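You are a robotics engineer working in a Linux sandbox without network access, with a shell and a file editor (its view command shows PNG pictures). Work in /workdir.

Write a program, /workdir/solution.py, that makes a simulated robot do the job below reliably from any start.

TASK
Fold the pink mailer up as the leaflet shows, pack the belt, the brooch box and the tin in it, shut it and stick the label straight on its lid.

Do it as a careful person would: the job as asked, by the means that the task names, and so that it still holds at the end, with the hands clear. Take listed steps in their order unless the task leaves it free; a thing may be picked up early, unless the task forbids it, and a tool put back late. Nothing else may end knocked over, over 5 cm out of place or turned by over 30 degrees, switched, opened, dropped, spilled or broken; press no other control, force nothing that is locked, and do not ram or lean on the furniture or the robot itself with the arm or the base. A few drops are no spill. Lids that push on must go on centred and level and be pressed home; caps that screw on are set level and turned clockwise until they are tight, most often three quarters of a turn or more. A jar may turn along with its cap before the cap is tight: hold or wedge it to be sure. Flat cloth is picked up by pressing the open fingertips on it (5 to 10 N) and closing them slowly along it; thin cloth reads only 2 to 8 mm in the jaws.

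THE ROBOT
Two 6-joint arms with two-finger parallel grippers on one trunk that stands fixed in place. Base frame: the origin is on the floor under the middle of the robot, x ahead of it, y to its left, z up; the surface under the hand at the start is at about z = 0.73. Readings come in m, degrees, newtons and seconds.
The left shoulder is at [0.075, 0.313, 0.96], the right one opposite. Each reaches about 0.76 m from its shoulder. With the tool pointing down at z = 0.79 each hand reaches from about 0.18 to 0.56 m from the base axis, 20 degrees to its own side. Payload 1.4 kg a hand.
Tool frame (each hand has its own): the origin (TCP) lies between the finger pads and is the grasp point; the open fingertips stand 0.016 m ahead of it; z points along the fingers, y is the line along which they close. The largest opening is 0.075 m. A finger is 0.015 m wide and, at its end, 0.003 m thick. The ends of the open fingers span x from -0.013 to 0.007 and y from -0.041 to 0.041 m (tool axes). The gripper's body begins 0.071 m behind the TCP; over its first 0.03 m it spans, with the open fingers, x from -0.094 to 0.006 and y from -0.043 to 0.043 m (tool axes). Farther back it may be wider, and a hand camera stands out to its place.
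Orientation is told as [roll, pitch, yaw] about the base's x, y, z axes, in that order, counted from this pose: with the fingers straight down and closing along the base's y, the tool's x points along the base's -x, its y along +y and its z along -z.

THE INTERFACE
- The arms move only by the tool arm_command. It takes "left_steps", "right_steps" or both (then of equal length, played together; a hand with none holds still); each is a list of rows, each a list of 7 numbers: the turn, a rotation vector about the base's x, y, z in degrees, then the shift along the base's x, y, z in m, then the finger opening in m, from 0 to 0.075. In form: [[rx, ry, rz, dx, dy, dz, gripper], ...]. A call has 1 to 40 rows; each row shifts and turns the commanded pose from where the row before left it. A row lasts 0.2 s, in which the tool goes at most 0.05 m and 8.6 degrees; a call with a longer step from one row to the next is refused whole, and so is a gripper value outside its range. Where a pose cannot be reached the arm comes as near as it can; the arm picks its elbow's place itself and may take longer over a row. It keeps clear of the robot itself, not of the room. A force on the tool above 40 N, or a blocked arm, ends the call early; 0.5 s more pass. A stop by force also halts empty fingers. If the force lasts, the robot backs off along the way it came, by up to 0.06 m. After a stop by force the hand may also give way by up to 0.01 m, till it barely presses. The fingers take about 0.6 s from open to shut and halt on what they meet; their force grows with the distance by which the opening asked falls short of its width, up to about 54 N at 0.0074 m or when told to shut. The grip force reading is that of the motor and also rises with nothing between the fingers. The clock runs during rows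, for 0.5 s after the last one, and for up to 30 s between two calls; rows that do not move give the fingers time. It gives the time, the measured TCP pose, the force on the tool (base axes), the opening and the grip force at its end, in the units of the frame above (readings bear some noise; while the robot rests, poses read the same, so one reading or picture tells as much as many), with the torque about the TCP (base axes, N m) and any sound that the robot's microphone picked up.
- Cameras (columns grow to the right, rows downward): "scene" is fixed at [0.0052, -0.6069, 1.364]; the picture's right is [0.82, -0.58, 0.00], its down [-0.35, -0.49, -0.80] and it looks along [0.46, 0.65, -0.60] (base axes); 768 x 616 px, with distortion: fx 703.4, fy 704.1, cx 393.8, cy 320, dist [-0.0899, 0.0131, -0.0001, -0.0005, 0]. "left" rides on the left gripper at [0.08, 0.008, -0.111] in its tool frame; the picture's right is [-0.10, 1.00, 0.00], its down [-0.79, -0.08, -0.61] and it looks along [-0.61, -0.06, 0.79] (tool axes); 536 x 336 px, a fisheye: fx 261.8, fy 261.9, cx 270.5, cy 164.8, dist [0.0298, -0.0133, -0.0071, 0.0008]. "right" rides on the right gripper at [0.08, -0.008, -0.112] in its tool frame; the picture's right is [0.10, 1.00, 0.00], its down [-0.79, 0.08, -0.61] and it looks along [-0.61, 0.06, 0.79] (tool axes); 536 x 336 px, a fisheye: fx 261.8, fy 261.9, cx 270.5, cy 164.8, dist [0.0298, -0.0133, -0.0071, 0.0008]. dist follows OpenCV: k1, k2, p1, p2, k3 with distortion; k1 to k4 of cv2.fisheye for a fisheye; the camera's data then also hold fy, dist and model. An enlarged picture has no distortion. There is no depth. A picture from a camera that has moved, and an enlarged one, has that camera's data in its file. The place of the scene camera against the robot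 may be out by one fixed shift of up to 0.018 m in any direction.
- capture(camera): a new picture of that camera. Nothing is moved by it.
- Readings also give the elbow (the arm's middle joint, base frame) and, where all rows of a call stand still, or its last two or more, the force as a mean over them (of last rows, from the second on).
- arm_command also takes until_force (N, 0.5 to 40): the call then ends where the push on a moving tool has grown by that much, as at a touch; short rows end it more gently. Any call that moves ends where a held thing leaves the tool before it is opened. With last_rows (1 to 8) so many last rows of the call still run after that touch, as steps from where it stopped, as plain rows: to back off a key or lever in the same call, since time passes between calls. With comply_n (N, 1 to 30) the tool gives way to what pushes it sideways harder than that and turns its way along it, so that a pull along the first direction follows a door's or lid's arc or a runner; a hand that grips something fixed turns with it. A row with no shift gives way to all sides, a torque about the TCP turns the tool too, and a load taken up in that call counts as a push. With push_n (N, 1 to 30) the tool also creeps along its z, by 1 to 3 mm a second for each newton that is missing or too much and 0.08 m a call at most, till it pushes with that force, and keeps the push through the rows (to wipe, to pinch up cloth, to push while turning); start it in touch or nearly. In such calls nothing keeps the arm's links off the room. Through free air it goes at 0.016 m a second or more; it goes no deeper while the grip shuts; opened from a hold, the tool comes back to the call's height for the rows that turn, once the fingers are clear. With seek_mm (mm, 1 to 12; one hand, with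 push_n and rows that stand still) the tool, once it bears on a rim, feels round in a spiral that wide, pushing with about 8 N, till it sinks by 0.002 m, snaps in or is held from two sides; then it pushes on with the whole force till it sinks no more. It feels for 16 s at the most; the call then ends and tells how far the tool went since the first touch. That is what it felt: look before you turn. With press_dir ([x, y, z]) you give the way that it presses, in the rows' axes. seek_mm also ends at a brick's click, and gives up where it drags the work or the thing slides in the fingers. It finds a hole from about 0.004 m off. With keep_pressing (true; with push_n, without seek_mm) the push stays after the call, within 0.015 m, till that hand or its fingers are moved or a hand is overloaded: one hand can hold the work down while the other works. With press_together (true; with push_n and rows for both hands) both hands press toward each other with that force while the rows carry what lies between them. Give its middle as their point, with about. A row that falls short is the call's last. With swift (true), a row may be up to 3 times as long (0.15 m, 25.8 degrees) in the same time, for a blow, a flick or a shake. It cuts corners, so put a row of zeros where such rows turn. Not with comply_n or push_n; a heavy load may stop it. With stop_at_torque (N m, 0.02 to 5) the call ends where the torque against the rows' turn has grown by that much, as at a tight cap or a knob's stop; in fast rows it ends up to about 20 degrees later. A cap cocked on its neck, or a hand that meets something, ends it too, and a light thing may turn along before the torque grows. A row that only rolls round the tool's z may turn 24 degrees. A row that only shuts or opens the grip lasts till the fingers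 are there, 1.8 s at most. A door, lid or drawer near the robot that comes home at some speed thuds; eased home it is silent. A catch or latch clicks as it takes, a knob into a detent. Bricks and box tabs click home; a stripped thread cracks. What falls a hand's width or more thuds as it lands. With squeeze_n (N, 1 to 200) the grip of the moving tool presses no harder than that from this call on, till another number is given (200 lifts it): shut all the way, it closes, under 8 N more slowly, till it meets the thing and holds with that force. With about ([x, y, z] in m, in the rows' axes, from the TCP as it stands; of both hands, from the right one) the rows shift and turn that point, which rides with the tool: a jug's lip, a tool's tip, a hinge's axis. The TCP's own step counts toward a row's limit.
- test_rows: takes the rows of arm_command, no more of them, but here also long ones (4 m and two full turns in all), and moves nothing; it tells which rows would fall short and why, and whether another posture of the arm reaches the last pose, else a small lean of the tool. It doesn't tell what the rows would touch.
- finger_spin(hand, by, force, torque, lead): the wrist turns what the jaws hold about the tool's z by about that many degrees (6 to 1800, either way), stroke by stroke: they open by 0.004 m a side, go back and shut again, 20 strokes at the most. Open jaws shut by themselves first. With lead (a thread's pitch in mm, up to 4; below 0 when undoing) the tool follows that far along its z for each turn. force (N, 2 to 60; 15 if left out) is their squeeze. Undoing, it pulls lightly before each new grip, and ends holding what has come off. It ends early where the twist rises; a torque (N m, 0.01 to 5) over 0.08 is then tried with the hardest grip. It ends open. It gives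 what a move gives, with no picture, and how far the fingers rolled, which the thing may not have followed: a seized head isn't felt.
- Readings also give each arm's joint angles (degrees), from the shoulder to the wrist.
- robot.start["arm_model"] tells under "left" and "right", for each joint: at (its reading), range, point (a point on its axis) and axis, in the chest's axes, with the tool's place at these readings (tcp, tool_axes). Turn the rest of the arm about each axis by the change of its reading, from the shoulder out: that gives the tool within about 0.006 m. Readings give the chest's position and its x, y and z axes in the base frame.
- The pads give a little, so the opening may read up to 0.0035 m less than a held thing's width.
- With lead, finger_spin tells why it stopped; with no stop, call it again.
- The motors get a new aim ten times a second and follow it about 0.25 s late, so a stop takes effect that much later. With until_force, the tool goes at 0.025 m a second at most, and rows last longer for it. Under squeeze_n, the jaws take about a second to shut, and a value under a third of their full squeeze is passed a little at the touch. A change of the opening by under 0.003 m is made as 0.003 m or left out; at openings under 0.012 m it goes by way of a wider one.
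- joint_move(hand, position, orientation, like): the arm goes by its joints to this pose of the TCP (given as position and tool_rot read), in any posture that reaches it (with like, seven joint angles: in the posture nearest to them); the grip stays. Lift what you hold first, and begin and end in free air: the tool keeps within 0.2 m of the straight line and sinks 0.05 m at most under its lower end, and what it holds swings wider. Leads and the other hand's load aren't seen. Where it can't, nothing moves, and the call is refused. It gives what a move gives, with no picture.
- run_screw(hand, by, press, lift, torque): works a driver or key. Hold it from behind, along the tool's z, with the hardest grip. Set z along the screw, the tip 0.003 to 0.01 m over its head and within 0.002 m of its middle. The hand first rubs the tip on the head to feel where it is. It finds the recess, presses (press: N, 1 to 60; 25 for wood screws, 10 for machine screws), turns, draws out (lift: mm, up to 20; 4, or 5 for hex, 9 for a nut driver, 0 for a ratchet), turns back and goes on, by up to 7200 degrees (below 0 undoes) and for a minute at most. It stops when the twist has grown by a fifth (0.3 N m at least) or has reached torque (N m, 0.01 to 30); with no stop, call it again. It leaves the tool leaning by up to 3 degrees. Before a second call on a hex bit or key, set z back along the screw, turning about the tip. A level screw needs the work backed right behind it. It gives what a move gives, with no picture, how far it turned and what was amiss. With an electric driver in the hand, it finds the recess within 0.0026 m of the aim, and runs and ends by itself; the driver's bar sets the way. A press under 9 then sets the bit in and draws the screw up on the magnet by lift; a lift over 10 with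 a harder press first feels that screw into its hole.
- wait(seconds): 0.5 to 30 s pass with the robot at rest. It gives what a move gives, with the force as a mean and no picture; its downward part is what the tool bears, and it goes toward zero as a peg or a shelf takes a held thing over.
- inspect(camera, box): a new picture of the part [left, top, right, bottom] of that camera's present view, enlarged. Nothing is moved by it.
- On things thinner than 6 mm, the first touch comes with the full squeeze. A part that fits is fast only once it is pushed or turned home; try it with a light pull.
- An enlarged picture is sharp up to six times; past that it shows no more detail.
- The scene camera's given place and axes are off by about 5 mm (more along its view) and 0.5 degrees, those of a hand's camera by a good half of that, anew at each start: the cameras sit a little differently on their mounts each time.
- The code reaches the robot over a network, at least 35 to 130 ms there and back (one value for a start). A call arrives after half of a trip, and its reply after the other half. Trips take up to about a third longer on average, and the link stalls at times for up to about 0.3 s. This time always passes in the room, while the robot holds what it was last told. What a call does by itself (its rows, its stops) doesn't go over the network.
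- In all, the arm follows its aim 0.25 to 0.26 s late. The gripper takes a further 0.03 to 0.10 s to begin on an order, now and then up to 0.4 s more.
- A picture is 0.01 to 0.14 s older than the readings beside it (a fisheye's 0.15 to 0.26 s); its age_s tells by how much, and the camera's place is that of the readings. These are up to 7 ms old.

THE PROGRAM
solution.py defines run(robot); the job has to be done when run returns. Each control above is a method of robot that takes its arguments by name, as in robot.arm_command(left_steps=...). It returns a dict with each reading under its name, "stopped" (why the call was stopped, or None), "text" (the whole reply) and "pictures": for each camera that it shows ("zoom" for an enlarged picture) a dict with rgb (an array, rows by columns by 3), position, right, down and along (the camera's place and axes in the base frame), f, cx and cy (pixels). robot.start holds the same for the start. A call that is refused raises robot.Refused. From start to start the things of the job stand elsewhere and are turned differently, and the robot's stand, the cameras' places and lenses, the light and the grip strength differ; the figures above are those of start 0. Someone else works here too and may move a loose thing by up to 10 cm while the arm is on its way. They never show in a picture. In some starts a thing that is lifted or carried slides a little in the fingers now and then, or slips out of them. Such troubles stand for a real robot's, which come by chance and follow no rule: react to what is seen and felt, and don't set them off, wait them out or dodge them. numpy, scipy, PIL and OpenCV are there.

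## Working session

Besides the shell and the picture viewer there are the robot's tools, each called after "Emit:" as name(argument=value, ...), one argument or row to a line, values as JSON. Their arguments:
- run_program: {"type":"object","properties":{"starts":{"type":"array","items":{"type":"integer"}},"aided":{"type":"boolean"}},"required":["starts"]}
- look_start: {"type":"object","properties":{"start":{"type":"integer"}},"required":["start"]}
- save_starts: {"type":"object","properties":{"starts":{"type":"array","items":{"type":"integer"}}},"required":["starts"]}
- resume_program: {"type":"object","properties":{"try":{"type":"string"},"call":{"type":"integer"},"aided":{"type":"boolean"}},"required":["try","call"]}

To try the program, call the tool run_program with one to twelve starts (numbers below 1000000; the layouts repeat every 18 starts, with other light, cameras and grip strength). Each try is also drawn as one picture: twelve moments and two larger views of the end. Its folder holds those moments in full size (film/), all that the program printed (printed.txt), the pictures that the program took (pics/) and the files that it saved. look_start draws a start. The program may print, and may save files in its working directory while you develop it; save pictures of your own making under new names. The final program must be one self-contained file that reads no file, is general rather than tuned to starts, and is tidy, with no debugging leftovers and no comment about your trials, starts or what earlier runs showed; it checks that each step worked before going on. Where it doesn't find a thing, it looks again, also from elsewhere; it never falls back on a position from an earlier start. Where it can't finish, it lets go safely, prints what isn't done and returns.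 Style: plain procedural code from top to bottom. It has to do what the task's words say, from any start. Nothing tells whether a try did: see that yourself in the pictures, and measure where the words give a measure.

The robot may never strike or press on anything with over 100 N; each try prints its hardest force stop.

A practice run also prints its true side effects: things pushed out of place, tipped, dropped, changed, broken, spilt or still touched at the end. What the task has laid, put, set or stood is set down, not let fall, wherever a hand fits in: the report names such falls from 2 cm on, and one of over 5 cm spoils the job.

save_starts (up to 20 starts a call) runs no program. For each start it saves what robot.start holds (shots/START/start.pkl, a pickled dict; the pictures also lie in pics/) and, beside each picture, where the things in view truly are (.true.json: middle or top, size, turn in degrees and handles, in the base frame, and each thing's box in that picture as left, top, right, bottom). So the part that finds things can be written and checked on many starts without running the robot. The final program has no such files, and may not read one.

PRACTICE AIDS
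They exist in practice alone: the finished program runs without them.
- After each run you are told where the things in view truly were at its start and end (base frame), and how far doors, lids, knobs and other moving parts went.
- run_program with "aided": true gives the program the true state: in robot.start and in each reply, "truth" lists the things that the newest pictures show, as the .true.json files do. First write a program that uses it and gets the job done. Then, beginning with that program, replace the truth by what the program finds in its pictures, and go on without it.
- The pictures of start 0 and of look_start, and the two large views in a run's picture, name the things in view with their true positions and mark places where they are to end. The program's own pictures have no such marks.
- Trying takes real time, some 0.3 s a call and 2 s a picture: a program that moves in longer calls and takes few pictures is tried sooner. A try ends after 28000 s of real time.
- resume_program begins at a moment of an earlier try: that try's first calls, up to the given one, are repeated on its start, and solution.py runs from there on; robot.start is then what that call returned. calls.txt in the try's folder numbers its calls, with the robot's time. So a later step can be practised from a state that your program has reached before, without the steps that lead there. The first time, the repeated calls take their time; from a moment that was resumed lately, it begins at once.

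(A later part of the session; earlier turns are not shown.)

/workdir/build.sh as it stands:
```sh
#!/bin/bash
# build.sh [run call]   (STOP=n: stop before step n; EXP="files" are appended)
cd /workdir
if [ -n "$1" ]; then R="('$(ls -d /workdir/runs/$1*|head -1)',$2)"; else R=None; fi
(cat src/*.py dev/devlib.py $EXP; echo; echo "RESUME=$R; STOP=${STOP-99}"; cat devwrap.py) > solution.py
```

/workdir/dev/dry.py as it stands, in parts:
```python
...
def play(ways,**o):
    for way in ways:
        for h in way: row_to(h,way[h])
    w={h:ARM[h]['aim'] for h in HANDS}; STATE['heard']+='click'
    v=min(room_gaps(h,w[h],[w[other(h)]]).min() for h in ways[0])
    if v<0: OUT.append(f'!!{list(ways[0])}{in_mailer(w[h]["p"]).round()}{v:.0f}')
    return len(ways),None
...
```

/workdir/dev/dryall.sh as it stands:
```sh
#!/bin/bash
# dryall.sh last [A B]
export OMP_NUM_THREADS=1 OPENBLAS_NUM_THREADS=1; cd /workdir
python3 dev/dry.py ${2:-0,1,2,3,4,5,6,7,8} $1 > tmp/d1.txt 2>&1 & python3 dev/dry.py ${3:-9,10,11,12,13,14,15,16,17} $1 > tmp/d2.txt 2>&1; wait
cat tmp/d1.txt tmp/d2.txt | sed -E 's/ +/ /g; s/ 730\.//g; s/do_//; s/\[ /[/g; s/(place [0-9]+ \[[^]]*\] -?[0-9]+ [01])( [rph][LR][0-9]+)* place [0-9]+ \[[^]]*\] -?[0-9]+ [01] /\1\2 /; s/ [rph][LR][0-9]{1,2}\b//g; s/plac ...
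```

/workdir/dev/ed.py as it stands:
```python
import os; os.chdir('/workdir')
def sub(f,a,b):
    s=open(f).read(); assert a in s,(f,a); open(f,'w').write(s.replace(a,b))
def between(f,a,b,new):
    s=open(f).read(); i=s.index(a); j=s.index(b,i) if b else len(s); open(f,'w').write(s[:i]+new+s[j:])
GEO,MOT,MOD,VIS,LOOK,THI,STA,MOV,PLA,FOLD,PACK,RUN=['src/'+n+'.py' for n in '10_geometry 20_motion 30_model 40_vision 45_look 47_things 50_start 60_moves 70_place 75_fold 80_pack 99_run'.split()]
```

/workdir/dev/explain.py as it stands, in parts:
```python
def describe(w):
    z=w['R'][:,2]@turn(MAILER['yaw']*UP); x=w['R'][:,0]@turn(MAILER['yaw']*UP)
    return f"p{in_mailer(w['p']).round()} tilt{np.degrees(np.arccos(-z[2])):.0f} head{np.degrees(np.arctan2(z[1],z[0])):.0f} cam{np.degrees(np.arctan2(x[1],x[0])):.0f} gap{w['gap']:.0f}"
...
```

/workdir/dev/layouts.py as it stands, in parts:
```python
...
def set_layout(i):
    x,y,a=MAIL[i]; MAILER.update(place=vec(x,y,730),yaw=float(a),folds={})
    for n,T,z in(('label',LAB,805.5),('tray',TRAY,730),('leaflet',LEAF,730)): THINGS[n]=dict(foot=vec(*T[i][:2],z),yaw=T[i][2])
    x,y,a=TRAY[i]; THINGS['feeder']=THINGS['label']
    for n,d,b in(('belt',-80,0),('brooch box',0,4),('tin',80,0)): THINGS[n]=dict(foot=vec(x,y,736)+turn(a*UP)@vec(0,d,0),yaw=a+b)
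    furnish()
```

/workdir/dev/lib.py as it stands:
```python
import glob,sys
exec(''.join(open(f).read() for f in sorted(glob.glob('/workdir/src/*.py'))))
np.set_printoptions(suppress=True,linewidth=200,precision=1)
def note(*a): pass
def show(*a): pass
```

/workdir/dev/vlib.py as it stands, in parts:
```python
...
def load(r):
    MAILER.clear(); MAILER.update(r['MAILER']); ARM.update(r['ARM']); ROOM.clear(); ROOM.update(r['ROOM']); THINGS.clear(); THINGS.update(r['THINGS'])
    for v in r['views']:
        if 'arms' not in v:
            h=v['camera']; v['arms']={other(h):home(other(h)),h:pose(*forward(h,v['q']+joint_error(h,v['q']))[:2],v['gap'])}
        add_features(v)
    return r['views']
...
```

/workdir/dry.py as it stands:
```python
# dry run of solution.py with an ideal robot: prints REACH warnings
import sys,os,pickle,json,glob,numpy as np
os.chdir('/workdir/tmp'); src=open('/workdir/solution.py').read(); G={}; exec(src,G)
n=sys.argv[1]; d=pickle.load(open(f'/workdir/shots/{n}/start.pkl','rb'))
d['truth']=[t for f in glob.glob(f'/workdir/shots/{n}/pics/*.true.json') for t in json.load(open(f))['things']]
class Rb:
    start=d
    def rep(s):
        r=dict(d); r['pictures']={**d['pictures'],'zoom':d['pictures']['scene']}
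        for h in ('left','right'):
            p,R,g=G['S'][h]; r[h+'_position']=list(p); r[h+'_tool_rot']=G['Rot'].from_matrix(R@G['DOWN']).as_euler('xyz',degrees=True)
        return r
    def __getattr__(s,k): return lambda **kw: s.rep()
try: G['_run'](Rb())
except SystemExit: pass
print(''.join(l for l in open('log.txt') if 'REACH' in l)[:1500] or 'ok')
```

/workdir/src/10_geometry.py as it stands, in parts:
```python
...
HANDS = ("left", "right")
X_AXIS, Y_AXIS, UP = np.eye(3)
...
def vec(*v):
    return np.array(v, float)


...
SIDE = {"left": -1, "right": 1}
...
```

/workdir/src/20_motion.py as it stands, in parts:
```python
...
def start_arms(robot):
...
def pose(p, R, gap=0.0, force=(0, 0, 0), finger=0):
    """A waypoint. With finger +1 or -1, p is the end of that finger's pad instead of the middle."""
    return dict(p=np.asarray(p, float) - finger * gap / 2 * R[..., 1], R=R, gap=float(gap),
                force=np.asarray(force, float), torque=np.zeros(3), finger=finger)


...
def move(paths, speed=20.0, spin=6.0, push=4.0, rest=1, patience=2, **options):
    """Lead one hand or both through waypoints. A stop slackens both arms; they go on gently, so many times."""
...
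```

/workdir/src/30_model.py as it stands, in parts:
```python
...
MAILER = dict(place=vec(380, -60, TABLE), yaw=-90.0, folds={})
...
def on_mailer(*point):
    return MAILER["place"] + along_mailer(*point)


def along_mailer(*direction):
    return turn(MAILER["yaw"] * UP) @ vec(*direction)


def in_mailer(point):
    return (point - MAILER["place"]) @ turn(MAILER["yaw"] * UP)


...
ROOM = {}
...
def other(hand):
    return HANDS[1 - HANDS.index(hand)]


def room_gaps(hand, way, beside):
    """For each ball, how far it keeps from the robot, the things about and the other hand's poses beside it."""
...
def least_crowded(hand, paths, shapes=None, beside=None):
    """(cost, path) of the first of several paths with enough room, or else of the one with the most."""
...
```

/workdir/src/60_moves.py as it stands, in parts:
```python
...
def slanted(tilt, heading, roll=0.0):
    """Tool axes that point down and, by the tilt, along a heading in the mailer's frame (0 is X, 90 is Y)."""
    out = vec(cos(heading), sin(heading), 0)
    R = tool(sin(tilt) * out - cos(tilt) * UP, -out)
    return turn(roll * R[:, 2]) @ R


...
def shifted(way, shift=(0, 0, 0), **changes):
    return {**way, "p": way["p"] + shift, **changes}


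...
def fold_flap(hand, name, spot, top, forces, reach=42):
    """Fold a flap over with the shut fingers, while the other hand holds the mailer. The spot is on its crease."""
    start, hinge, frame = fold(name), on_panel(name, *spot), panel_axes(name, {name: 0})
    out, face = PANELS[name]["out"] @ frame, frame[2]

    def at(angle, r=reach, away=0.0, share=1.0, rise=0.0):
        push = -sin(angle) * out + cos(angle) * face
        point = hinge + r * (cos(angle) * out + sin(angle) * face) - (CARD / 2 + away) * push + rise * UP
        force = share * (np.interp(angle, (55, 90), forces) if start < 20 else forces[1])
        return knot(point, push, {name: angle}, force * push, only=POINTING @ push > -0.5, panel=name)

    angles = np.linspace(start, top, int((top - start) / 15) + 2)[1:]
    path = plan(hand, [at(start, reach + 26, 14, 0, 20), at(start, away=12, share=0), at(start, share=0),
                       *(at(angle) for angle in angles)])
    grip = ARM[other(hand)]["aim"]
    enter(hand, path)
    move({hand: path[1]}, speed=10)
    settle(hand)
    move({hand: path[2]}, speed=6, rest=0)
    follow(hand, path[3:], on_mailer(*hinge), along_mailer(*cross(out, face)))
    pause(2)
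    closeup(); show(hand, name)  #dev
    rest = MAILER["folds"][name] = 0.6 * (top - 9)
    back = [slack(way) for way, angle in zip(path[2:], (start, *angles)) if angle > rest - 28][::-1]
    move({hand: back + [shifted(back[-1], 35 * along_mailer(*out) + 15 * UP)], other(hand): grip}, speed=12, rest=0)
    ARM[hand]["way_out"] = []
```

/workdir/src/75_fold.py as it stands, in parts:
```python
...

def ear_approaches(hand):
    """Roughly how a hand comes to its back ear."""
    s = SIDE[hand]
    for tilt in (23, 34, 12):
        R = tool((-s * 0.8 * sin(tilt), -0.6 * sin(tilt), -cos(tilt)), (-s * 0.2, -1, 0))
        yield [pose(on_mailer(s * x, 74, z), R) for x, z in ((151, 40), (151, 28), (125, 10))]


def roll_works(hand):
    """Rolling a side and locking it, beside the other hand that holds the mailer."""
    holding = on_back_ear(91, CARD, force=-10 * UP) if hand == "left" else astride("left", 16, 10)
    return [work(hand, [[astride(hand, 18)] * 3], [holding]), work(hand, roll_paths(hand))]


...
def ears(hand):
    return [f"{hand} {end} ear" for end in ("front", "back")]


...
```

```bash
cd /workdir && export OMP_NUM_THREADS=1 OPENBLAS_NUM_THREADS=1; (V=1 python3 dev/dry.py 10 4 | tail -32 > tmp/d1.txt ) & V=1 python3 dev/dry.py 4 4 | tail -32; wait; tail -12 tmp/d1.txt
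```

```text
  room left 0
  plan right 163
    0 p[151. -74.  32.] tilt34 head150 cam-146 gap0 ik16 room41 +hands41 cardshort-26@[ 4.  2. -3.]
    1 p[125. -72.  12.] tilt34 head150 cam-146 gap0 ik16 room32 +hands32 cardshort-10@[ -2.   8. -42.]
    2 p[125. -60.  12.] tilt34 head150 cam-146 gap0 ik18 room36 +hands36 cardshort1@[ -2.   8. -42.]
    3 p[125. -49.  12.] tilt34 head150 cam-146 gap0 ik21 room27 +hands27 cardshort-2@[ -2.   8. -42.]
    4 p[122. -39.  12.] tilt34 head150 cam-146 gap0 ik24 room22 +hands22 cardshort-3@[-7.  2. -3.]
    5 p[117. -30.  12.] tilt34 head150 cam-146 gap0 ik26 room22 +hands22 cardshort-4@[ 4.  2. -3.]
    6 p[111. -23.  12.] tilt34 head150 cam-146 gap0 ik27 room25 +hands25 cardshort-3@[ 4.  2. -3.]
    7 p[103. -18.  12.] tilt34 head150 cam-146 gap0 ik29 room28 +hands28 cardshort-3@[ 4.  2. -3.]
    8 p[ 93. -14.  12.] tilt34 head150 cam-146 gap0 ik30 room36 +hands36 cardshort-3@[ 4.  2. -3.]
    9 p[ 83. -14.  12.] tilt34 head150 cam-146 gap0 ik30 room45 +hands45 cardshort-2@[ 4.  2. -3.]
    10 p[ 73. -15.  12.] tilt45 head150 cam-131 gap0 ik27 room45 +hands45 cardshort-2@[ 4.  2. -3.]
    11 p[ 63. -20.  12.] tilt45 head150 cam-131 gap0 ik26 room52 +hands52 cardshort-2@[ 4. -2. -3.]
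    12 p[ 55. -26.  12.] tilt45 head165 cam-116 gap0 ik36 room52 +hands52 cardshort0@[-79.  14. -70.]
    13 p[ 50. -34.  12.] tilt45 head165 cam-116 gap0 ik34 room48 +hands48 cardshort7@[ -4. -10. -55.]
  plan right 204
    0 p[151.  76.  28.] tilt34 head-150 cam-73 gap0 ik19 room17 +hands17 cardshort-20@[  -9.   27. -102.]
    1 p[125.  74.   8.] tilt45 head-150 cam-71 gap0 ik12 room23 +hands23 cardshort-8@[-79. -14. -70.]
    2 p[125.  62.  10.] tilt45 head-150 cam-71 gap0 ik16 room22 +hands22 cardshort-1@[  3.   3. -19.]
    3 p[125.  52.  12.] tilt45 head-150 cam-71 gap0 ik17 room20 +hands20 cardshort-3@[ 4.  2. -3.]
    4 p[123.  42.  14.] tilt45 head-165 cam-75 gap0 ik40 room20 +hands20 cardshort-3@[ 4.  2. -3.]
    5 p[118.  33.  15.] tilt45 head-165 cam-75 gap0 ik43 room25 +hands25 cardshort4@[ -33.   27. -102.]
    6 p[111.  25.  17.] tilt45 head180 cam-90 gap0 ik42 room22 +hands22 cardshort0@[ -56.   27. -102.]
    7 p[102.  20.  18.] tilt45 head165 cam-105 gap0 ik45 room22 +hands22 cardshort-3@[ 4.  2. -3.]
    8 p[93. 17. 18.] tilt45 head150 cam-120 gap0 ik35 room24 +hands24 cardshort-3@[ 4.  2. -3.]
    9 p[82. 16. 18.] tilt45 head150 cam-120 gap0 ik35 room36 +hands36 cardshort-4@[ 4.  2. -3.]
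    10 p[70. 19. 18.] tilt56 head150 cam-120 gap0 ik32 room28 +hands28 cardshort-1@[ -2.   8. -42.]
    11 p[62. 24. 17.] tilt56 head150 cam-120 gap0 ik33 room31 +hands31 cardshort0@[ -2.   8. -42.]
    12 p[54. 30. 16.] tilt56 head150 cam-129 gap0 ik34 room25 +hands25 cardshort4@[ -79.  -27. -102.]
    13 p[49. 37. 15.] tilt56 head150 cam-129 gap0 ik36 room25 +hands25 cardshort5@[ -79.  -27. -102.]
   do_right_ears !!['right', 'left'][-38. -54.  36.]-6 (11s)
    3 p[125.  52.  12.] tilt34 head150 cam47 gap0 ik14 room11 +hands11 cardshort5@[ -2.  -8. -42.]
    4 p[123.  42.  14.] tilt34 head150 cam47 gap0 ik15 room13 +hands13 cardshort4@[ -2.  -8. -42.]
    5 p[118.  33.  15.] tilt34 head150 cam47 gap0 ik17 room15 +hands15 cardshort5@[-79.  14. -70.]
    6 p[112.  26.  17.] tilt34 head150 cam47 gap0 ik18 room16 +hands16 cardshort10@[-79.  14. -70.]
    7 p[103.  20.  18.] tilt23 head180 cam47 gap0 ik16 room19 +hands19 cardshort5@[-20.  -5. -30.]
    8 p[93. 17. 18.] tilt23 head180 cam47 gap0 ik17 room20 +hands20 cardshort5@[  84.    0. -135.]
    9 p[83. 16. 18.] tilt23 head180 cam47 gap0 ik19 room21 +hands21 cardshort8@[  84.    0. -135.]
    10 p[73. 18. 18.] tilt23 head150 cam32 gap0 ik40 room36 +hands32 cardshort3@[-16.  10. -55.]
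    11 p[63. 23. 17.] tilt23 head150 cam32 gap0 ik40 room38 +hands25 cardshort0@[ -4.  10. -55.]
    12 p[54. 30. 16.] tilt23 head150 cam32 gap0 ik40 room38 +hands23 cardshort-3@[ -2.  -8. -42.]
    13 p[49. 38. 15.] tilt23 head150 cam32 gap0 ik40 room37 +hands23 cardshort2@[  84.    0. -135.]
   do_right_ears (10s)
```

```bash
cd /workdir && cat > tmp/e.py <<'E'
exec(open('/workdir/dev/ed.py').read())
between(FOLD,"def ear_approaches","def roll_works",'''def ear_approaches(hand):
    """Roughly how a hand comes to its ears."""
    s = SIDE[hand]
    for tilt in (45, 34):
        back, front = slanted(tilt, 90 + 120 * s, 70 * s), slanted(34, 90 + 60 * s, 105 * s)
        ways = [pose(on_mailer(s * x, y, z), R) for x, y, z, R in ((151, 76, 28, back), (125, 74, 10, back), (125, -72, 12, front))]
        yield ways[:1] + ways


''')
sub('dev/dry.py',"""    if v<0: OUT.append(f'!!{list(ways[0])}{in_mailer(w[h]["p"]).round()}{v:.0f}')""",
"""    if v<0: OUT.append(f'!!{"".join(h[0] for h in ways[0])}{in_mailer(w[h]["p"]).round()}{v:.0f}'+str([(h[0],room_gaps(h,w[h],[]).min().round().item(),int(room_gaps(h,w[h],[w[other(h)]]).argmin())) for h in ways[0]]))""")
E
python3 tmp/e.py; cat > tmp/hh.py <<'E'
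exec(open('/workdir/dev/lib.py').read()); exec(open('/workdir/dev/layouts.py').read())
import pickle
class Rb: start=pickle.load(open('/workdir/shots/16/start.pkl','rb'))
start_arms(Rb()); set_layout(3); ROOM.clear()
exec(open('/workdir/dev/explain.py').read())
MAILER.update(place=vec(360,0,730),yaw=-90)
for h in HANDS:
    for p in ear_approaches(h): print([describe(w) for w in p[2:]])
E
export OMP_NUM_THREADS=1 OPENBLAS_NUM_THREADS=1; python3 tmp/hh.py
```

```text
['p[-125.   74.   10.] tilt45 head-30 cam-134 gap0', 'p[-125.  -72.   12.] tilt34 head30 cam-47 gap0']
['p[-125.   74.   10.] tilt34 head-30 cam-137 gap0', 'p[-125.  -72.   12.] tilt34 head30 cam-47 gap0']
['p[125.  74.  10.] tilt45 head-150 cam-46 gap0', 'p[125. -72.  12.] tilt34 head150 cam-133 gap0']
['p[125.  74.  10.] tilt34 head-150 cam-43 gap0', 'p[125. -72.  12.] tilt34 head150 cam-133 gap0']
```

```bash
cd /workdir && sed -i 's/90 + 120 \* s, 70 \* s), slanted(34, 90 + 60 \* s, 105 \* s)/90 + 120 * s, 105 * s), slanted(34, 90 + 60 * s, 120 * s)/' src/75_fold.py; export OMP_NUM_THREADS=1 OPENBLAS_NUM_THREADS=1; python3 tmp/hh.py | tail -2;  time timeout 570 dev/dryall.sh 5 2,4,9,3 6,13,14,10 | sed -E 's/\| front_wall.*\| right_ears/right_ears/'
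```

```text
['p[125.  74.  10.] tilt45 head-150 cam-71 gap0', 'p[125. -72.  12.] tilt34 head150 cam-146 gap0']
['p[125.  74.  10.] tilt34 head-150 cam-73 gap0', 'p[125. -72.  12.] tilt34 head150 cam-146 gap0']

layout 2 (272, 52, -105) right_ears @48 [358 60] -98 0 pR187 pR654 | left_ears @17 [358 60] -90 0 pL108 pL110
layout 4 (344, -44, -98) right_ears @9 [358 -30] -90 0 pR163 pR204 !!rl[-38 -54 36]-6[('r', -6.0, 65), ('l', 88.0, 84)] | left_ears @18 [374 15] -90 0 pL148 pL122
layout 9 (297, -24, -96) right_ears @287 [334 0] -82 0 pR187 pR432 | left_ears @18 [374 15] -90 0 pL155 pL110
layout 3 (342, -30, -108) right_ears @97 [342 0] -82 0 pR168 pR1295 | left_ears @43 [366 0] -90 0 pL161 pL110
layout 6 (333, -42, -52) right_ears @2 [358 -15] -90 0 pR168 pR175 !!rl[-38 -54 36]-0[('r', -0.0, 65), ('l', 89.0, 84)] | left_ears @38 [374 -30] -90 0 pL148 pL110
layout 13 (347, -66, -88) right_ears @2 [358 -15] -90 0 pR163 pR466 | left_ears @23 [382 -15] -90 0 pL155 pL110
layout 14 (433, -158, -78) right_ears @87 [358 -150] -90 0 pR182 | left_ears @418 [406 -150] -82 0 pL110
layout 10 (330, -8, -109) right_ears @18 [358 45] -90 0 pR163 pR432 | left_ears @9 [374 45] -90 0 pL120 pL123
real	3m6.314s
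user	5m1.896s
sys	0m31.045s
```

```bash
cd /workdir && cat > tmp/e.py <<'E'
exec(open('/workdir/dev/ed.py').read())
sub(MOV,"""    move({hand: back + [shifted(back[-1], 35 * along_mailer(*out) + 15 * UP)], other(hand): grip}, speed=12, rest=0)
""","""    away = least_crowded(hand, ([shifted(back[-1], a * along_mailer(*out) + b * UP)] for a, b in ((35, 15), (20, 25), (8, 25))))[1]
    move({hand: back + (away or []), other(hand): grip}, speed=12, rest=0)
""")
E
python3 tmp/e.py; export OMP_NUM_THREADS=1 OPENBLAS_NUM_THREADS=1; (python3 dev/dry.py 4,6 4 | grep ears > tmp/d1.txt) & V=1 python3 dev/dry.py 3 4 | tail -16; wait; cat tmp/d1.txt; ./build.sh
```

```text
  plan right 1295
    0 p[151.  76.  28.] tilt23 head-150 cam-103 gap0 ik23 room19 +hands19 cardshort-13@[  -9.   27. -102.]
    1 p[125.  74.   8.] tilt23 head-150 cam-103 gap0 ik27 room21 +hands21 cardshort-1@[  -9.   27. -102.]
    2 p[125.  62.  10.] tilt23 head-120 cam-88 gap0 ik9 room39 +hands39 cardshort7@[  30.    0. -140.]
    3 p[125.  51.  12.] tilt23 head-120 cam-104 gap0 ik12 room31 +hands31 cardshort12@[  30.    0. -140.]
    4 p[123.  42.  14.] tilt23 head180 cam-104 gap0 ik53 room8 +hands8 cardshort17@[ -33.   27. -102.]
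    5 p[119.  33.  15.] tilt34 head135 cam-109 gap0 ik45 room18 +hands18 cardshort4@[  3.   3. -19.]
    6 p[112.  26.  17.] tilt45 head135 cam-100 gap0 ik34 room24 +hands24 cardshort2@[-79.  14. -70.]
    7 p[102.  20.  18.] tilt45 head135 cam-84 gap0 ik33 room46 +hands46 cardshort2@[-79. -14. -70.]
    8 p[92. 17. 18.] tilt45 head135 cam-66 gap0 ik32 room61 +hands61 cardshort1@[-30.   5. -30.]
    9 p[82. 16. 18.] tilt45 head150 cam-51 gap0 ik38 room56 +hands56 cardshort4@[ -79.  -27. -102.]
    10 p[71. 18. 18.] tilt45 head150 cam-30 gap0 ik37 room64 +hands64 cardshort6@[ -2.   8. -42.]
    11 p[63. 23. 17.] tilt45 head165 cam-15 gap0 ik47 room28 +hands28 cardshort2@[ -79.  -27. -102.]
    12 p[55. 29. 16.] tilt34 head135 cam-10 gap0 ik45 room58 +hands22 cardshort1@[ -8.  14. -70.]
    13 p[49. 37. 15.] tilt34 head135 cam-10 gap0 ik47 room55 +hands21 cardshort-2@[-21.  -3. -19.]
   do_right_ears (19s)
   do_right_ears place 9 [358. -30. 730.] -90 0 rL0 pR163 pR204 (11s)
   do_right_ears place 2 [358. -15. 730.] -90 0 rL0 pR168 pR175 (10s)
```

Emit:
run_program(
  starts=[0,2,4,6,9,10,11,13,15,17],
  aided=true,
)

```text
start 0: the program ran to its end; ended at 1360 s after 1193 calls; force stops 0; side effects: brooch box was let fall 5 cm into its place; picture: runs/073_start0/film.png
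truly, at the start (base frame, m): pink mailer middle [0.393, -0.079, 0.731], turned -114.0 degrees; belt middle [0.543, 0.235, 0.744], turned 26.0 degrees; pink mailer inside top [0.397, -0.081, 0.733], turned -114.0 degrees; brooch box middle [0.507, 0.307, 0.744], turned 30.0 degrees; tin middle [0.472, 0.378, 0.744], turned 26.0 degrees; label middle [0.451, -0.351, 0.805], turned -120.0 degrees; pink mailer right front ear middle [0.273, -0.144, 0.731], turned to -0.0 degrees (shut 90.0, open 0.0); pink mailer front wall middle [0.317, -0.045, 0.731], turned to 0.0 degrees (shut 90.0, open 0.0); pink mailer right outer wall middle [0.345, -0.188, 0.731], turned to -0.0 degrees (shut 90.0, open 0.0); pink mailer right wall top middle [0.331, -0.219, 0.731], turned to 0.0 degrees (shut 90.0, open 0.0); pink mailer right inner wall middle [0.318, -0.249, 0.731], turned to 0.0 degrees (shut 90.0, open 0.0); pink mailer right back ear middle [0.425, -0.212, 0.731], turned to 0.0 degrees (shut 90.0, open 0.0); pink mailer back wall middle [0.471, -0.114, 0.731], turned to -0.0 degrees (shut 90.0, open 0.0); pink mailer left front ear middle [0.362, 0.054, 0.731], turned to -0.0 degrees (shut 90.0, open 0.0); pink mailer left outer wall middle [0.442, 0.03, 0.731], turned to -0.0 degrees (shut 90.0, open 0.0); pink mailer left back ear middle [0.514, -0.014, 0.731], turned to 0.0 degrees (shut 90.0, open 0.0)
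truly, at the end (base frame, m): pink mailer middle [0.358, 0.015, 0.731], turned -88.0 degrees; belt middle [0.544, 0.235, 0.744], turned 27.0 degrees; pink mailer inside top [0.362, 0.015, 0.733], turned -88.0 degrees; brooch box middle [0.392, 0.291, 0.738], turned 97.0 degrees; tin middle [0.472, 0.378, 0.744], turned 27.0 degrees; label middle [0.451, -0.351, 0.805], turned -120.0 degrees; pink mailer left lid wing middle [0.406, 0.116, 0.845], turned to -0.9 degrees (shut 90.0, open 0.0); pink mailer left wall top middle [0.354, 0.1, 0.793], turned to 86.1 degrees (shut 90.0, open 0.0); order tray middle [0.509, 0.307, 0.736], turned 27.0 degrees; pink mailer left outer wall middle [0.354, 0.103, 0.762], turned to 89.5 degrees (shut 90.0, open 0.0); pink mailer left back ear middle [0.385, 0.101, 0.761], turned to 89.5 degrees (shut 90.0, open 0.0); pink mailer left inner wall middle [0.355, 0.096, 0.763], turned to 93.2 degrees (shut 90.0, open 0.0); pink mailer lid middle [0.41, 0.017, 0.845], turned to 2.7 degrees (shut 90.0, open 0.0); pink mailer tuck flap middle [0.406, 0.016, 0.924], turned to 0.1 degrees (shut 90.0, open 0.0); pink mailer back wall middle [0.412, 0.017, 0.762], turned to 89.6 degrees (shut 90.0, open 0.0); pink mailer front wall middle [0.303, 0.013, 0.762], turned to 89.0 degrees (shut 90.0, open 0.0)
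truly, parts that move: pink mailer right front ear turns from 90 (shut) to 0 (open) degrees: -0 at the start, -6.6 to 161.5 on the way, 89.5 at the end; pink mailer front wall turns from 90 (shut) to 0 (open) degrees: 0 at the start, 0 to 138 on the way, 89 at the end; pink mailer right outer wall turns from 90 (shut) to 0 (open) degrees: -0 at the start, -0 to 90.4 on the way, 89.5 at the end; pink mailer right wall top turns from 90 (shut) to 0 (open) degrees: 0 at the start, -0.5 to 98.2 on the way, 87.8 at the end; pink mailer right inner wall turns from 90 (shut) to 0 (open) degrees: 0 at the start, 0 to 109 on the way, 91.5 at the end; pink mailer right back ear turns from 90 (shut) to 0 (open) degrees: 0 at the start, -11.3 to 160.3 on the way, 89.5 at the end; pink mailer back wall turns from 90 (shut) to 0 (open) degrees: -0 at the start, -0 to 141.6 on the way, 89.6 at the end; pink mailer left front ear turns from 90 (shut) to 0 (open) degrees: -0 at the start, -6.6 to 160.9 on the way, 89.5 at the end
Trouble: an arm was stopped: stopped in row 17 (left hand): the arm was blocked (hand on something outside); the commanded pose is now the measured one
Trouble: the arms cannot make a move: left hand would fall short: row 14 (row 14: joint 4 at its end (1 is at the shoulder); short by 0.006 m and 1.0 degrees; another posture of the arm reaches the last pose)
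Trouble: the arms cannot make a move: left hand would fall short: row 13 (row 13: joint 4 at its end (1 is at the shoulder); short by 0.005 m and 1.0 degrees; another posture of the arm reaches the last pose)
Trouble: the arms cannot make a move: left hand would fall short: row 15 (row 15: joint 4 at its end (1 is at the shoulder); short by 0.005 m and 1.0 degrees; another posture of the arm reaches the last pose)
Trouble: the arms cannot make a move: left hand would fall short: row 14 (row 14: joint 4 at its end (1 is at the shoulder); short by 0.006 m and 1.0 degrees; another posture of the arm reaches the last pose)
Trouble: the arms cannot make a move: left hand would fall short: row 16 (row 16: joint 4 at its end (1 is at the shoulder); short by 0.006 m and 1.0 degrees; another posture of the arm reaches the last pose)
Trouble: the arms cannot make a move: left hand would fall short: row 16 (row 16: joint 4 at its end (1 is at the shoulder); short by 0.006 m and 1.0 degrees; another posture of the arm reaches the last pose)
FAILED do_packing Failed('the brooch box is not in the mailer')

start 2: the program ran to its end; ended at 867 s after 672 calls; force stops 0; side effects: none; picture: runs/073_start2/film.png
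truly, at the start (base frame, m): pink mailer middle [0.272, 0.052, 0.731], turned -105.0 degrees; belt middle [0.188, 0.49, 0.744], turned -145.0 degrees; pink mailer inside top [0.276, 0.051, 0.733], turned -105.0 degrees; brooch box middle [0.234, 0.425, 0.744], turned -141.0 degrees; tin middle [0.28, 0.36, 0.744], turned -145.0 degrees; label middle [0.34, -0.265, 0.805], turned -69.0 degrees; label feeder middle [0.382, -0.249, 0.767], turned -69.0 degrees; yellow t-shirt middle [0.485, -0.475, 0.736], its own corners (two of the hem, then the upper outer ends) [[0.319, -0.599, 0.732], [0.651, -0.599, 0.732], [0.554, -0.496, 0.735], [0.416, -0.491, 0.735]], the middle of its top edge [0.485, -0.575, 0.736], 51% lying open; order tray middle [0.234, 0.425, 0.736], turned -145.0 degrees; pink mailer left inner wall middle [0.322, 0.231, 0.731], turned to 0.0 degrees (shut 90.0, open 0.0); pink mailer left wall top middle [0.313, 0.199, 0.731], turned to 0.0 degrees (shut 90.0, open 0.0); pink mailer left front ear middle [0.221, 0.179, 0.731], turned to -0.0 degrees (shut 90.0, open 0.0); pink mailer left outer wall middle [0.304, 0.167, 0.731], turned to -0.0 degrees (shut 90.0, open 0.0); pink mailer right lid wing middle [0.408, -0.088, 0.731], turned to 0.0 degrees (shut 90.0, open 0.0); pink mailer right inner wall middle [0.223, -0.128, 0.731], turned to 0.0 degrees (shut 90.0, open 0.0); pink mailer right back ear middle [0.324, -0.075, 0.731], turned to 0.0 degrees (shut 90.0, open 0.0)
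truly, at the end (base frame, m): pink mailer middle [0.346, 0.025, 0.732], turned -100.0 degrees; belt middle [0.188, 0.49, 0.744], turned -145.0 degrees; pink mailer inside top [0.35, 0.025, 0.733], turned -100.0 degrees; brooch box middle [0.234, 0.425, 0.744], turned -141.0 degrees; tin middle [0.28, 0.36, 0.744], turned -145.0 degrees; label middle [0.34, -0.265, 0.805], turned -69.0 degrees; order tray middle [0.234, 0.425, 0.736], turned -145.0 degrees; label feeder middle [0.382, -0.249, 0.767], turned -69.0 degrees; pink mailer left inner wall middle [0.379, 0.209, 0.732], turned to -0.1 degrees (shut 90.0, open 0.0); pink mailer left front ear middle [0.307, 0.143, 0.76], turned to -5.2 degrees (shut 90.0, open 0.0); pink mailer right inner wall middle [0.313, -0.158, 0.732], turned to 0.3 degrees (shut 90.0, open 0.0); pink mailer left wall top middle [0.373, 0.176, 0.732], turned to -0.1 degrees (shut 90.0, open 0.0); yellow t-shirt middle [0.485, -0.475, 0.736], its own corners (two of the hem, then the upper outer ends) [[0.319, -0.599, 0.732], [0.651, -0.599, 0.732], [0.554, -0.496, 0.735], [0.416, -0.491, 0.735]], the middle of its top edge [0.485, -0.575, 0.736], 51% lying open; pink mailer left outer wall middle [0.367, 0.142, 0.732], turned to 0.1 degrees (shut 90.0, open 0.0); pink mailer right wall top middle [0.319, -0.125, 0.732], turned to 0.2 degrees (shut 90.0, open 0.0); pink mailer right front ear middle [0.268, -0.071, 0.76], turned to -5.2 degrees (shut 90.0, open 0.0)
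truly, parts that move: pink mailer left inner wall turns from 90 (shut) to 0 (open) degrees: 0 at the start, -0.1 to 0 on the way, -0.1 at the end; pink mailer left wall top turns from 90 (shut) to 0 (open) degrees: 0 at the start, -0.1 to 0 on the way, -0.1 at the end; pink mailer left front ear turns from 90 (shut) to 0 (open) degrees: -0 at the start, -17.4 to -0 on the way, -5.2 at the end; pink mailer left outer wall turns from 90 (shut) to 0 (open) degrees: -0 at the start, -0 to 0.5 on the way, 0.1 at the end; pink mailer right lid wing turns from 90 (shut) to 0 (open) degrees: 0 at the start, 0 to 0 on the way, 0 at the end; pink mailer right inner wall turns from 90 (shut) to 0 (open) degrees: 0 at the start, 0 to 0.4 on the way, 0.3 at the end; pink mailer right back ear turns from 90 (shut) to 0 (open) degrees: 0 at the start, 0 to 0.1 on the way, 0.1 at the end; pink mailer left back ear turns from 90 (shut) to 0 (open) degrees: 0 at the start, 0 to 0.5 on the way, 0.5 at the end
FAILED do_back_wall Failed('it did not work in several tries')

start 4: the program ran to its end; ended at 1285 s after 1074 calls; force stops 0; side effects: none; picture: runs/073_start4/film.png
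truly, at the start (base frame, m): pink mailer middle [0.344, -0.044, 0.731], turned -98.0 degrees; belt middle [0.441, 0.3, 0.744], turned -43.0 degrees; pink mailer inside top [0.348, -0.044, 0.733], turned -98.0 degrees; brooch box middle [0.495, 0.359, 0.744], turned -39.0 degrees; tin middle [0.55, 0.417, 0.744], turned -43.0 degrees; label middle [0.395, -0.343, 0.805], turned -86.0 degrees; pink mailer front wall middle [0.261, -0.033, 0.731], turned to 0.0 degrees (shut 90.0, open 0.0); pink mailer right front ear middle [0.247, -0.14, 0.731], turned to -0.0 degrees (shut 90.0, open 0.0); pink mailer left inner wall middle [0.369, 0.141, 0.731], turned to 0.0 degrees (shut 90.0, open 0.0); pink mailer right outer wall middle [0.328, -0.162, 0.731], turned to -0.0 degrees (shut 90.0, open 0.0); pink mailer left front ear middle [0.277, 0.075, 0.731], turned to -0.0 degrees (shut 90.0, open 0.0); pink mailer left wall top middle [0.365, 0.108, 0.731], turned to 0.0 degrees (shut 90.0, open 0.0); pink mailer right wall top middle [0.324, -0.195, 0.731], turned to 0.0 degrees (shut 90.0, open 0.0); pink mailer left outer wall middle [0.36, 0.074, 0.731], turned to -0.0 degrees (shut 90.0, open 0.0); pink mailer back wall middle [0.428, -0.055, 0.731], turned to -0.0 degrees (shut 90.0, open 0.0); pink mailer right back ear middle [0.412, -0.163, 0.731], turned to 0.0 degrees (shut 90.0, open 0.0)
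truly, at the end (base frame, m): pink mailer middle [0.374, -0.013, 0.731], turned -89.0 degrees; belt middle [0.441, 0.3, 0.744], turned -43.0 degrees; pink mailer inside top [0.378, -0.013, 0.733], turned -89.0 degrees; brooch box middle [0.4, -0.045, 0.741], turned 5.0 degrees; tin middle [0.55, 0.417, 0.744], turned -43.0 degrees; label middle [0.395, -0.343, 0.805], turned -86.0 degrees; pink mailer tuck flap middle [0.428, -0.012, 0.924], turned to 0.8 degrees (shut 90.0, open 0.0); pink mailer lid middle [0.428, -0.012, 0.845], turned to -0.9 degrees (shut 90.0, open 0.0); pink mailer left wall top middle [0.372, 0.072, 0.793], turned to 80.9 degrees (shut 90.0, open 0.0); pink mailer front wall middle [0.319, -0.014, 0.762], turned to 89.4 degrees (shut 90.0, open 0.0); pink mailer left lid wing middle [0.426, 0.087, 0.845], turned to 0.0 degrees (shut 90.0, open 0.0); pink mailer right wall top middle [0.375, -0.098, 0.793], turned to 88.7 degrees (shut 90.0, open 0.0); pink mailer right lid wing middle [0.429, -0.112, 0.845], turned to -0.0 degrees (shut 90.0, open 0.0); pink mailer left inner wall middle [0.372, 0.069, 0.764], turned to 98.4 degrees (shut 90.0, open 0.0); pink mailer left outer wall middle [0.372, 0.076, 0.762], turned to 89.6 degrees (shut 90.0, open 0.0); pink mailer right front ear middle [0.344, -0.098, 0.761], turned to 89.5 degrees (shut 90.0, open 0.0)
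truly, parts that move: pink mailer front wall turns from 90 (shut) to 0 (open) degrees: 0 at the start, 0 to 137.7 on the way, 89.4 at the end; pink mailer right front ear turns from 90 (shut) to 0 (open) degrees: -0 at the start, -5.8 to 160.6 on the way, 89.5 at the end; pink mailer left inner wall turns from 90 (shut) to 0 (open) degrees: 0 at the start, 0 to 110.3 on the way, 98.4 at the end; pink mailer right outer wall turns from 90 (shut) to 0 (open) degrees: -0 at the start, -1 to 90.4 on the way, 89.5 at the end; pink mailer left front ear turns from 90 (shut) to 0 (open) degrees: -0 at the start, -5.8 to 157 on the way, 89.5 at the end; pink mailer left wall top turns from 90 (shut) to 0 (open) degrees: 0 at the start, -0.5 to 81.9 on the way, 80.9 at the end; pink mailer right wall top turns from 90 (shut) to 0 (open) degrees: 0 at the start, -0.5 to 98.4 on the way, 88.7 at the end; pink mailer left outer wall turns from 90 (shut) to 0 (open) degrees: -0 at the start, -0.2 to 90.3 on the way, 89.6 at the end
Trouble: the left side's tabs did not click
Trouble: there is no room for the left hand to work
Trouble: there is no room for the left hand to work
Trouble: there is no room for the left hand to work
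Trouble: there is no room for the left hand to work
Trouble: there is no room for the left hand to work
FAILED do_packing Failed('the brooch box is not in the mailer')

start 6: the program ran to its end; ended at 870 s after 677 calls; force stops 0; side effects: none; picture: runs/073_start6/film.png
truly, at the start (base frame, m): pink mailer middle [0.333, -0.042, 0.731], turned -52.0 degrees; belt middle [0.44, 0.28, 0.744], turned -64.0 degrees; pink mailer inside top [0.336, -0.04, 0.733], turned -52.0 degrees; brooch box middle [0.512, 0.315, 0.744], turned -60.0 degrees; tin middle [0.584, 0.35, 0.744], turned -64.0 degrees; label middle [0.377, -0.314, 0.805], turned -119.0 degrees; pink mailer front wall middle [0.266, -0.094, 0.731], turned to 0.0 degrees (shut 90.0, open 0.0); pink mailer left front ear middle [0.201, -0.007, 0.731], turned to -0.0 degrees (shut 90.0, open 0.0); pink mailer right front ear middle [0.334, -0.179, 0.731], turned to -0.0 degrees (shut 90.0, open 0.0); pink mailer left outer wall middle [0.26, 0.052, 0.731], turned to -0.0 degrees (shut 90.0, open 0.0); pink mailer right outer wall middle [0.406, -0.136, 0.731], turned to -0.0 degrees (shut 90.0, open 0.0); pink mailer left wall top middle [0.239, 0.079, 0.731], turned to 0.0 degrees (shut 90.0, open 0.0); pink mailer back wall middle [0.4, 0.01, 0.731], turned to -0.0 degrees (shut 90.0, open 0.0); pink mailer right wall top middle [0.426, -0.163, 0.731], turned to 0.0 degrees (shut 90.0, open 0.0); pink mailer left back ear middle [0.332, 0.095, 0.731], turned to 0.0 degrees (shut 90.0, open 0.0); pink mailer left inner wall middle [0.219, 0.105, 0.731], turned to 0.0 degrees (shut 90.0, open 0.0)
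truly, at the end (base frame, m): pink mailer middle [0.352, -0.028, 0.732], turned -67.0 degrees; belt middle [0.444, 0.293, 0.744], turned -66.0 degrees; pink mailer inside top [0.355, -0.026, 0.733], turned -67.0 degrees; brooch box middle [0.517, 0.326, 0.744], turned -62.0 degrees; tin middle [0.59, 0.358, 0.744], turned -66.0 degrees; label middle [0.377, -0.314, 0.805], turned -119.0 degrees; label feeder middle [0.416, -0.336, 0.767], turned -119.0 degrees; pink mailer right front ear middle [0.34, -0.151, 0.76], turned to -0.5 degrees (shut 90.0, open 0.0); pink mailer left inner wall middle [0.279, 0.144, 0.732], turned to -0.0 degrees (shut 90.0, open 0.0); pink mailer right inner wall middle [0.424, -0.199, 0.732], turned to -0.1 degrees (shut 90.0, open 0.0); pink mailer left lid wing middle [0.379, 0.092, 0.844], turned to 0.1 degrees (shut 90.0, open 0.0); pink mailer right wall top middle [0.411, -0.168, 0.732], turned to 0.1 degrees (shut 90.0, open 0.0); pink mailer left wall top middle [0.292, 0.113, 0.732], turned to 0.1 degrees (shut 90.0, open 0.0); pink mailer right outer wall middle [0.398, -0.137, 0.732], turned to -0.0 degrees (shut 90.0, open 0.0); order tray middle [0.517, 0.326, 0.736], turned -66.0 degrees; pink mailer right lid wing middle [0.456, -0.091, 0.844], turned to 0.0 degrees (shut 90.0, open 0.0)
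truly, parts that move: pink mailer front wall turns from 90 (shut) to 0 (open) degrees: 0 at the start, 0 to 140.8 on the way, 81.6 at the end; pink mailer left front ear turns from 90 (shut) to 0 (open) degrees: -0 at the start, -12.3 to -0 on the way, -0.5 at the end; pink mailer right front ear turns from 90 (shut) to 0 (open) degrees: -0 at the start, -12.3 to -0 on the way, -0.5 at the end; pink mailer left outer wall turns from 90 (shut) to 0 (open) degrees: -0 at the start, -0 to 1.3 on the way, 0 at the end; pink mailer right outer wall turns from 90 (shut) to 0 (open) degrees: -0 at the start, -0 to 0.1 on the way, -0 at the end; pink mailer left wall top turns from 90 (shut) to 0 (open) degrees: 0 at the start, 0 to 0.1 on the way, 0.1 at the end; pink mailer back wall turns from 90 (shut) to 0 (open) degrees: -0 at the start, -0 to 140.6 on the way, 80.6 at the end; pink mailer right wall top turns from 90 (shut) to 0 (open) degrees: 0 at the start, 0 to 0.1 on the way, 0.1 at the end
Trouble: the arms cannot make a move: left hand would fall short: row 6 (row 6: joint 4 at its end (1 is at the shoulder); short by 0.013 m and 5.0 degrees; another posture of the arm reaches the last pose)
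Trouble: the arms cannot make a move: left hand would fall short: row 6 (row 6: joint 4 at its end (1 is at the shoulder); short by 0.013 m and 5.0 degrees; another posture of the arm reaches the last pose)
Trouble: the arms cannot make a move: left hand would fall short: row 6 (row 6: joint 4 at its end (1 is at the shoulder); short by 0.013 m and 5.0 degrees; another posture of the arm reaches the last pose)
Trouble: the arms cannot make a move: left hand would fall short: row 6 (row 6: joint 4 at its end (1 is at the shoulder); short by 0.013 m and 5.0 degrees; another posture of the arm reaches the last pose)
FAILED do_right_ears Failed('it did not work in several tries')

start 9: the program ran to its end; ended at 556 s after 421 calls; force stops 0; side effects: none; picture: runs/073_start9/film.png
truly, at the start (base frame, m): pink mailer middle [0.297, -0.024, 0.731], turned -96.0 degrees; belt middle [0.456, 0.426, 0.744], turned 131.0 degrees; pink mailer inside top [0.301, -0.025, 0.733], turned -96.0 degrees; brooch box middle [0.396, 0.373, 0.744], turned 135.0 degrees; tin middle [0.336, 0.32, 0.744], turned 131.0 degrees; label middle [0.39, -0.288, 0.805], turned -75.0 degrees; label feeder middle [0.433, -0.276, 0.767], turned -75.0 degrees; yellow t-shirt middle [0.535, -0.525, 0.736], its own corners (two of the hem, then the upper outer ends) [[0.369, -0.649, 0.732], [0.701, -0.649, 0.732], [0.604, -0.546, 0.735], [0.466, -0.541, 0.735]], the middle of its top edge [0.535, -0.625, 0.736], 51% lying open; pink mailer left inner wall middle [0.317, 0.161, 0.731], turned to 0.0 degrees (shut 90.0, open 0.0); order tray middle [0.396, 0.373, 0.736], turned 131.0 degrees; pink mailer right inner wall middle [0.277, -0.209, 0.731], turned to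 0.0 degrees (shut 90.0, open 0.0); pink mailer left wall top middle [0.313, 0.128, 0.731], turned to 0.0 degrees (shut 90.0, open 0.0); pink mailer left outer wall middle [0.31, 0.094, 0.731], turned to -0.0 degrees (shut 90.0, open 0.0); pink mailer left front ear middle [0.226, 0.093, 0.731], turned to -0.0 degrees (shut 90.0, open 0.0); pink mailer right wall top middle [0.28, -0.176, 0.731], turned to 0.0 degrees (shut 90.0, open 0.0); pink mailer right back ear middle [0.368, -0.141, 0.731], turned to 0.0 degrees (shut 90.0, open 0.0)
truly, at the end (base frame, m): pink mailer middle [0.33, 0.004, 0.732], turned -83.0 degrees; belt middle [0.458, 0.43, 0.744], turned 130.0 degrees; pink mailer inside top [0.334, 0.004, 0.733], turned -83.0 degrees; brooch box middle [0.397, 0.378, 0.744], turned 134.0 degrees; tin middle [0.336, 0.326, 0.744], turned 130.0 degrees; label middle [0.39, -0.288, 0.805], turned -75.0 degrees; order tray middle [0.397, 0.378, 0.736], turned 130.0 degrees; label feeder middle [0.433, -0.276, 0.767], turned -75.0 degrees; pink mailer left inner wall middle [0.309, 0.189, 0.732], turned to 0.0 degrees (shut 90.0, open 0.0); pink mailer right inner wall middle [0.352, -0.181, 0.732], turned to -0.0 degrees (shut 90.0, open 0.0); pink mailer left wall top middle [0.313, 0.156, 0.732], turned to 0.0 degrees (shut 90.0, open 0.0); pink mailer right wall top middle [0.348, -0.148, 0.732], turned to 0.0 degrees (shut 90.0, open 0.0); pink mailer right front ear middle [0.26, -0.114, 0.732], turned to 0.0 degrees (shut 90.0, open 0.0); pink mailer left outer wall middle [0.316, 0.122, 0.732], turned to 0.0 degrees (shut 90.0, open 0.0); pink mailer right outer wall middle [0.344, -0.114, 0.732], turned to 0.0 degrees (shut 90.0, open 0.0); pink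 mailer left front ear middle [0.235, 0.102, 0.732], turned to 0.0 degrees (shut 90.0, open 0.0)
truly, parts that move: pink mailer left inner wall turns from 90 (shut) to 0 (open) degrees: 0 at the start, 0 to 0 on the way, 0 at the end; pink mailer right inner wall turns from 90 (shut) to 0 (open) degrees: 0 at the start, 0 to 0 on the way, -0 at the end; pink mailer left wall top turns from 90 (shut) to 0 (open) degrees: 0 at the start, 0 to 0 on the way, 0 at the end; pink mailer left outer wall turns from 90 (shut) to 0 (open) degrees: -0 at the start, -0 to 0.2 on the way, 0 at the end; pink mailer left front ear turns from 90 (shut) to 0 (open) degrees: -0 at the start, -0 to -0 on the way, 0 at the end; pink mailer right wall top turns from 90 (shut) to 0 (open) degrees: 0 at the start, 0 to 0 on the way, 0 at the end; pink mailer right back ear turns from 90 (shut) to 0 (open) degrees: 0 at the start, 0 to 0.1 on the way, 0.1 at the end; pink mailer right lid wing turns from 90 (shut) to 0 (open) degrees: 0 at the start, 0 to 0 on the way, 0 at the end
FAILED do_front_wall Failed('it did not work in several tries')

start 10: the program ran to its end; ended at 2083 s after 1785 calls; force stops 0; side effects: none; picture: runs/073_start10/film.png
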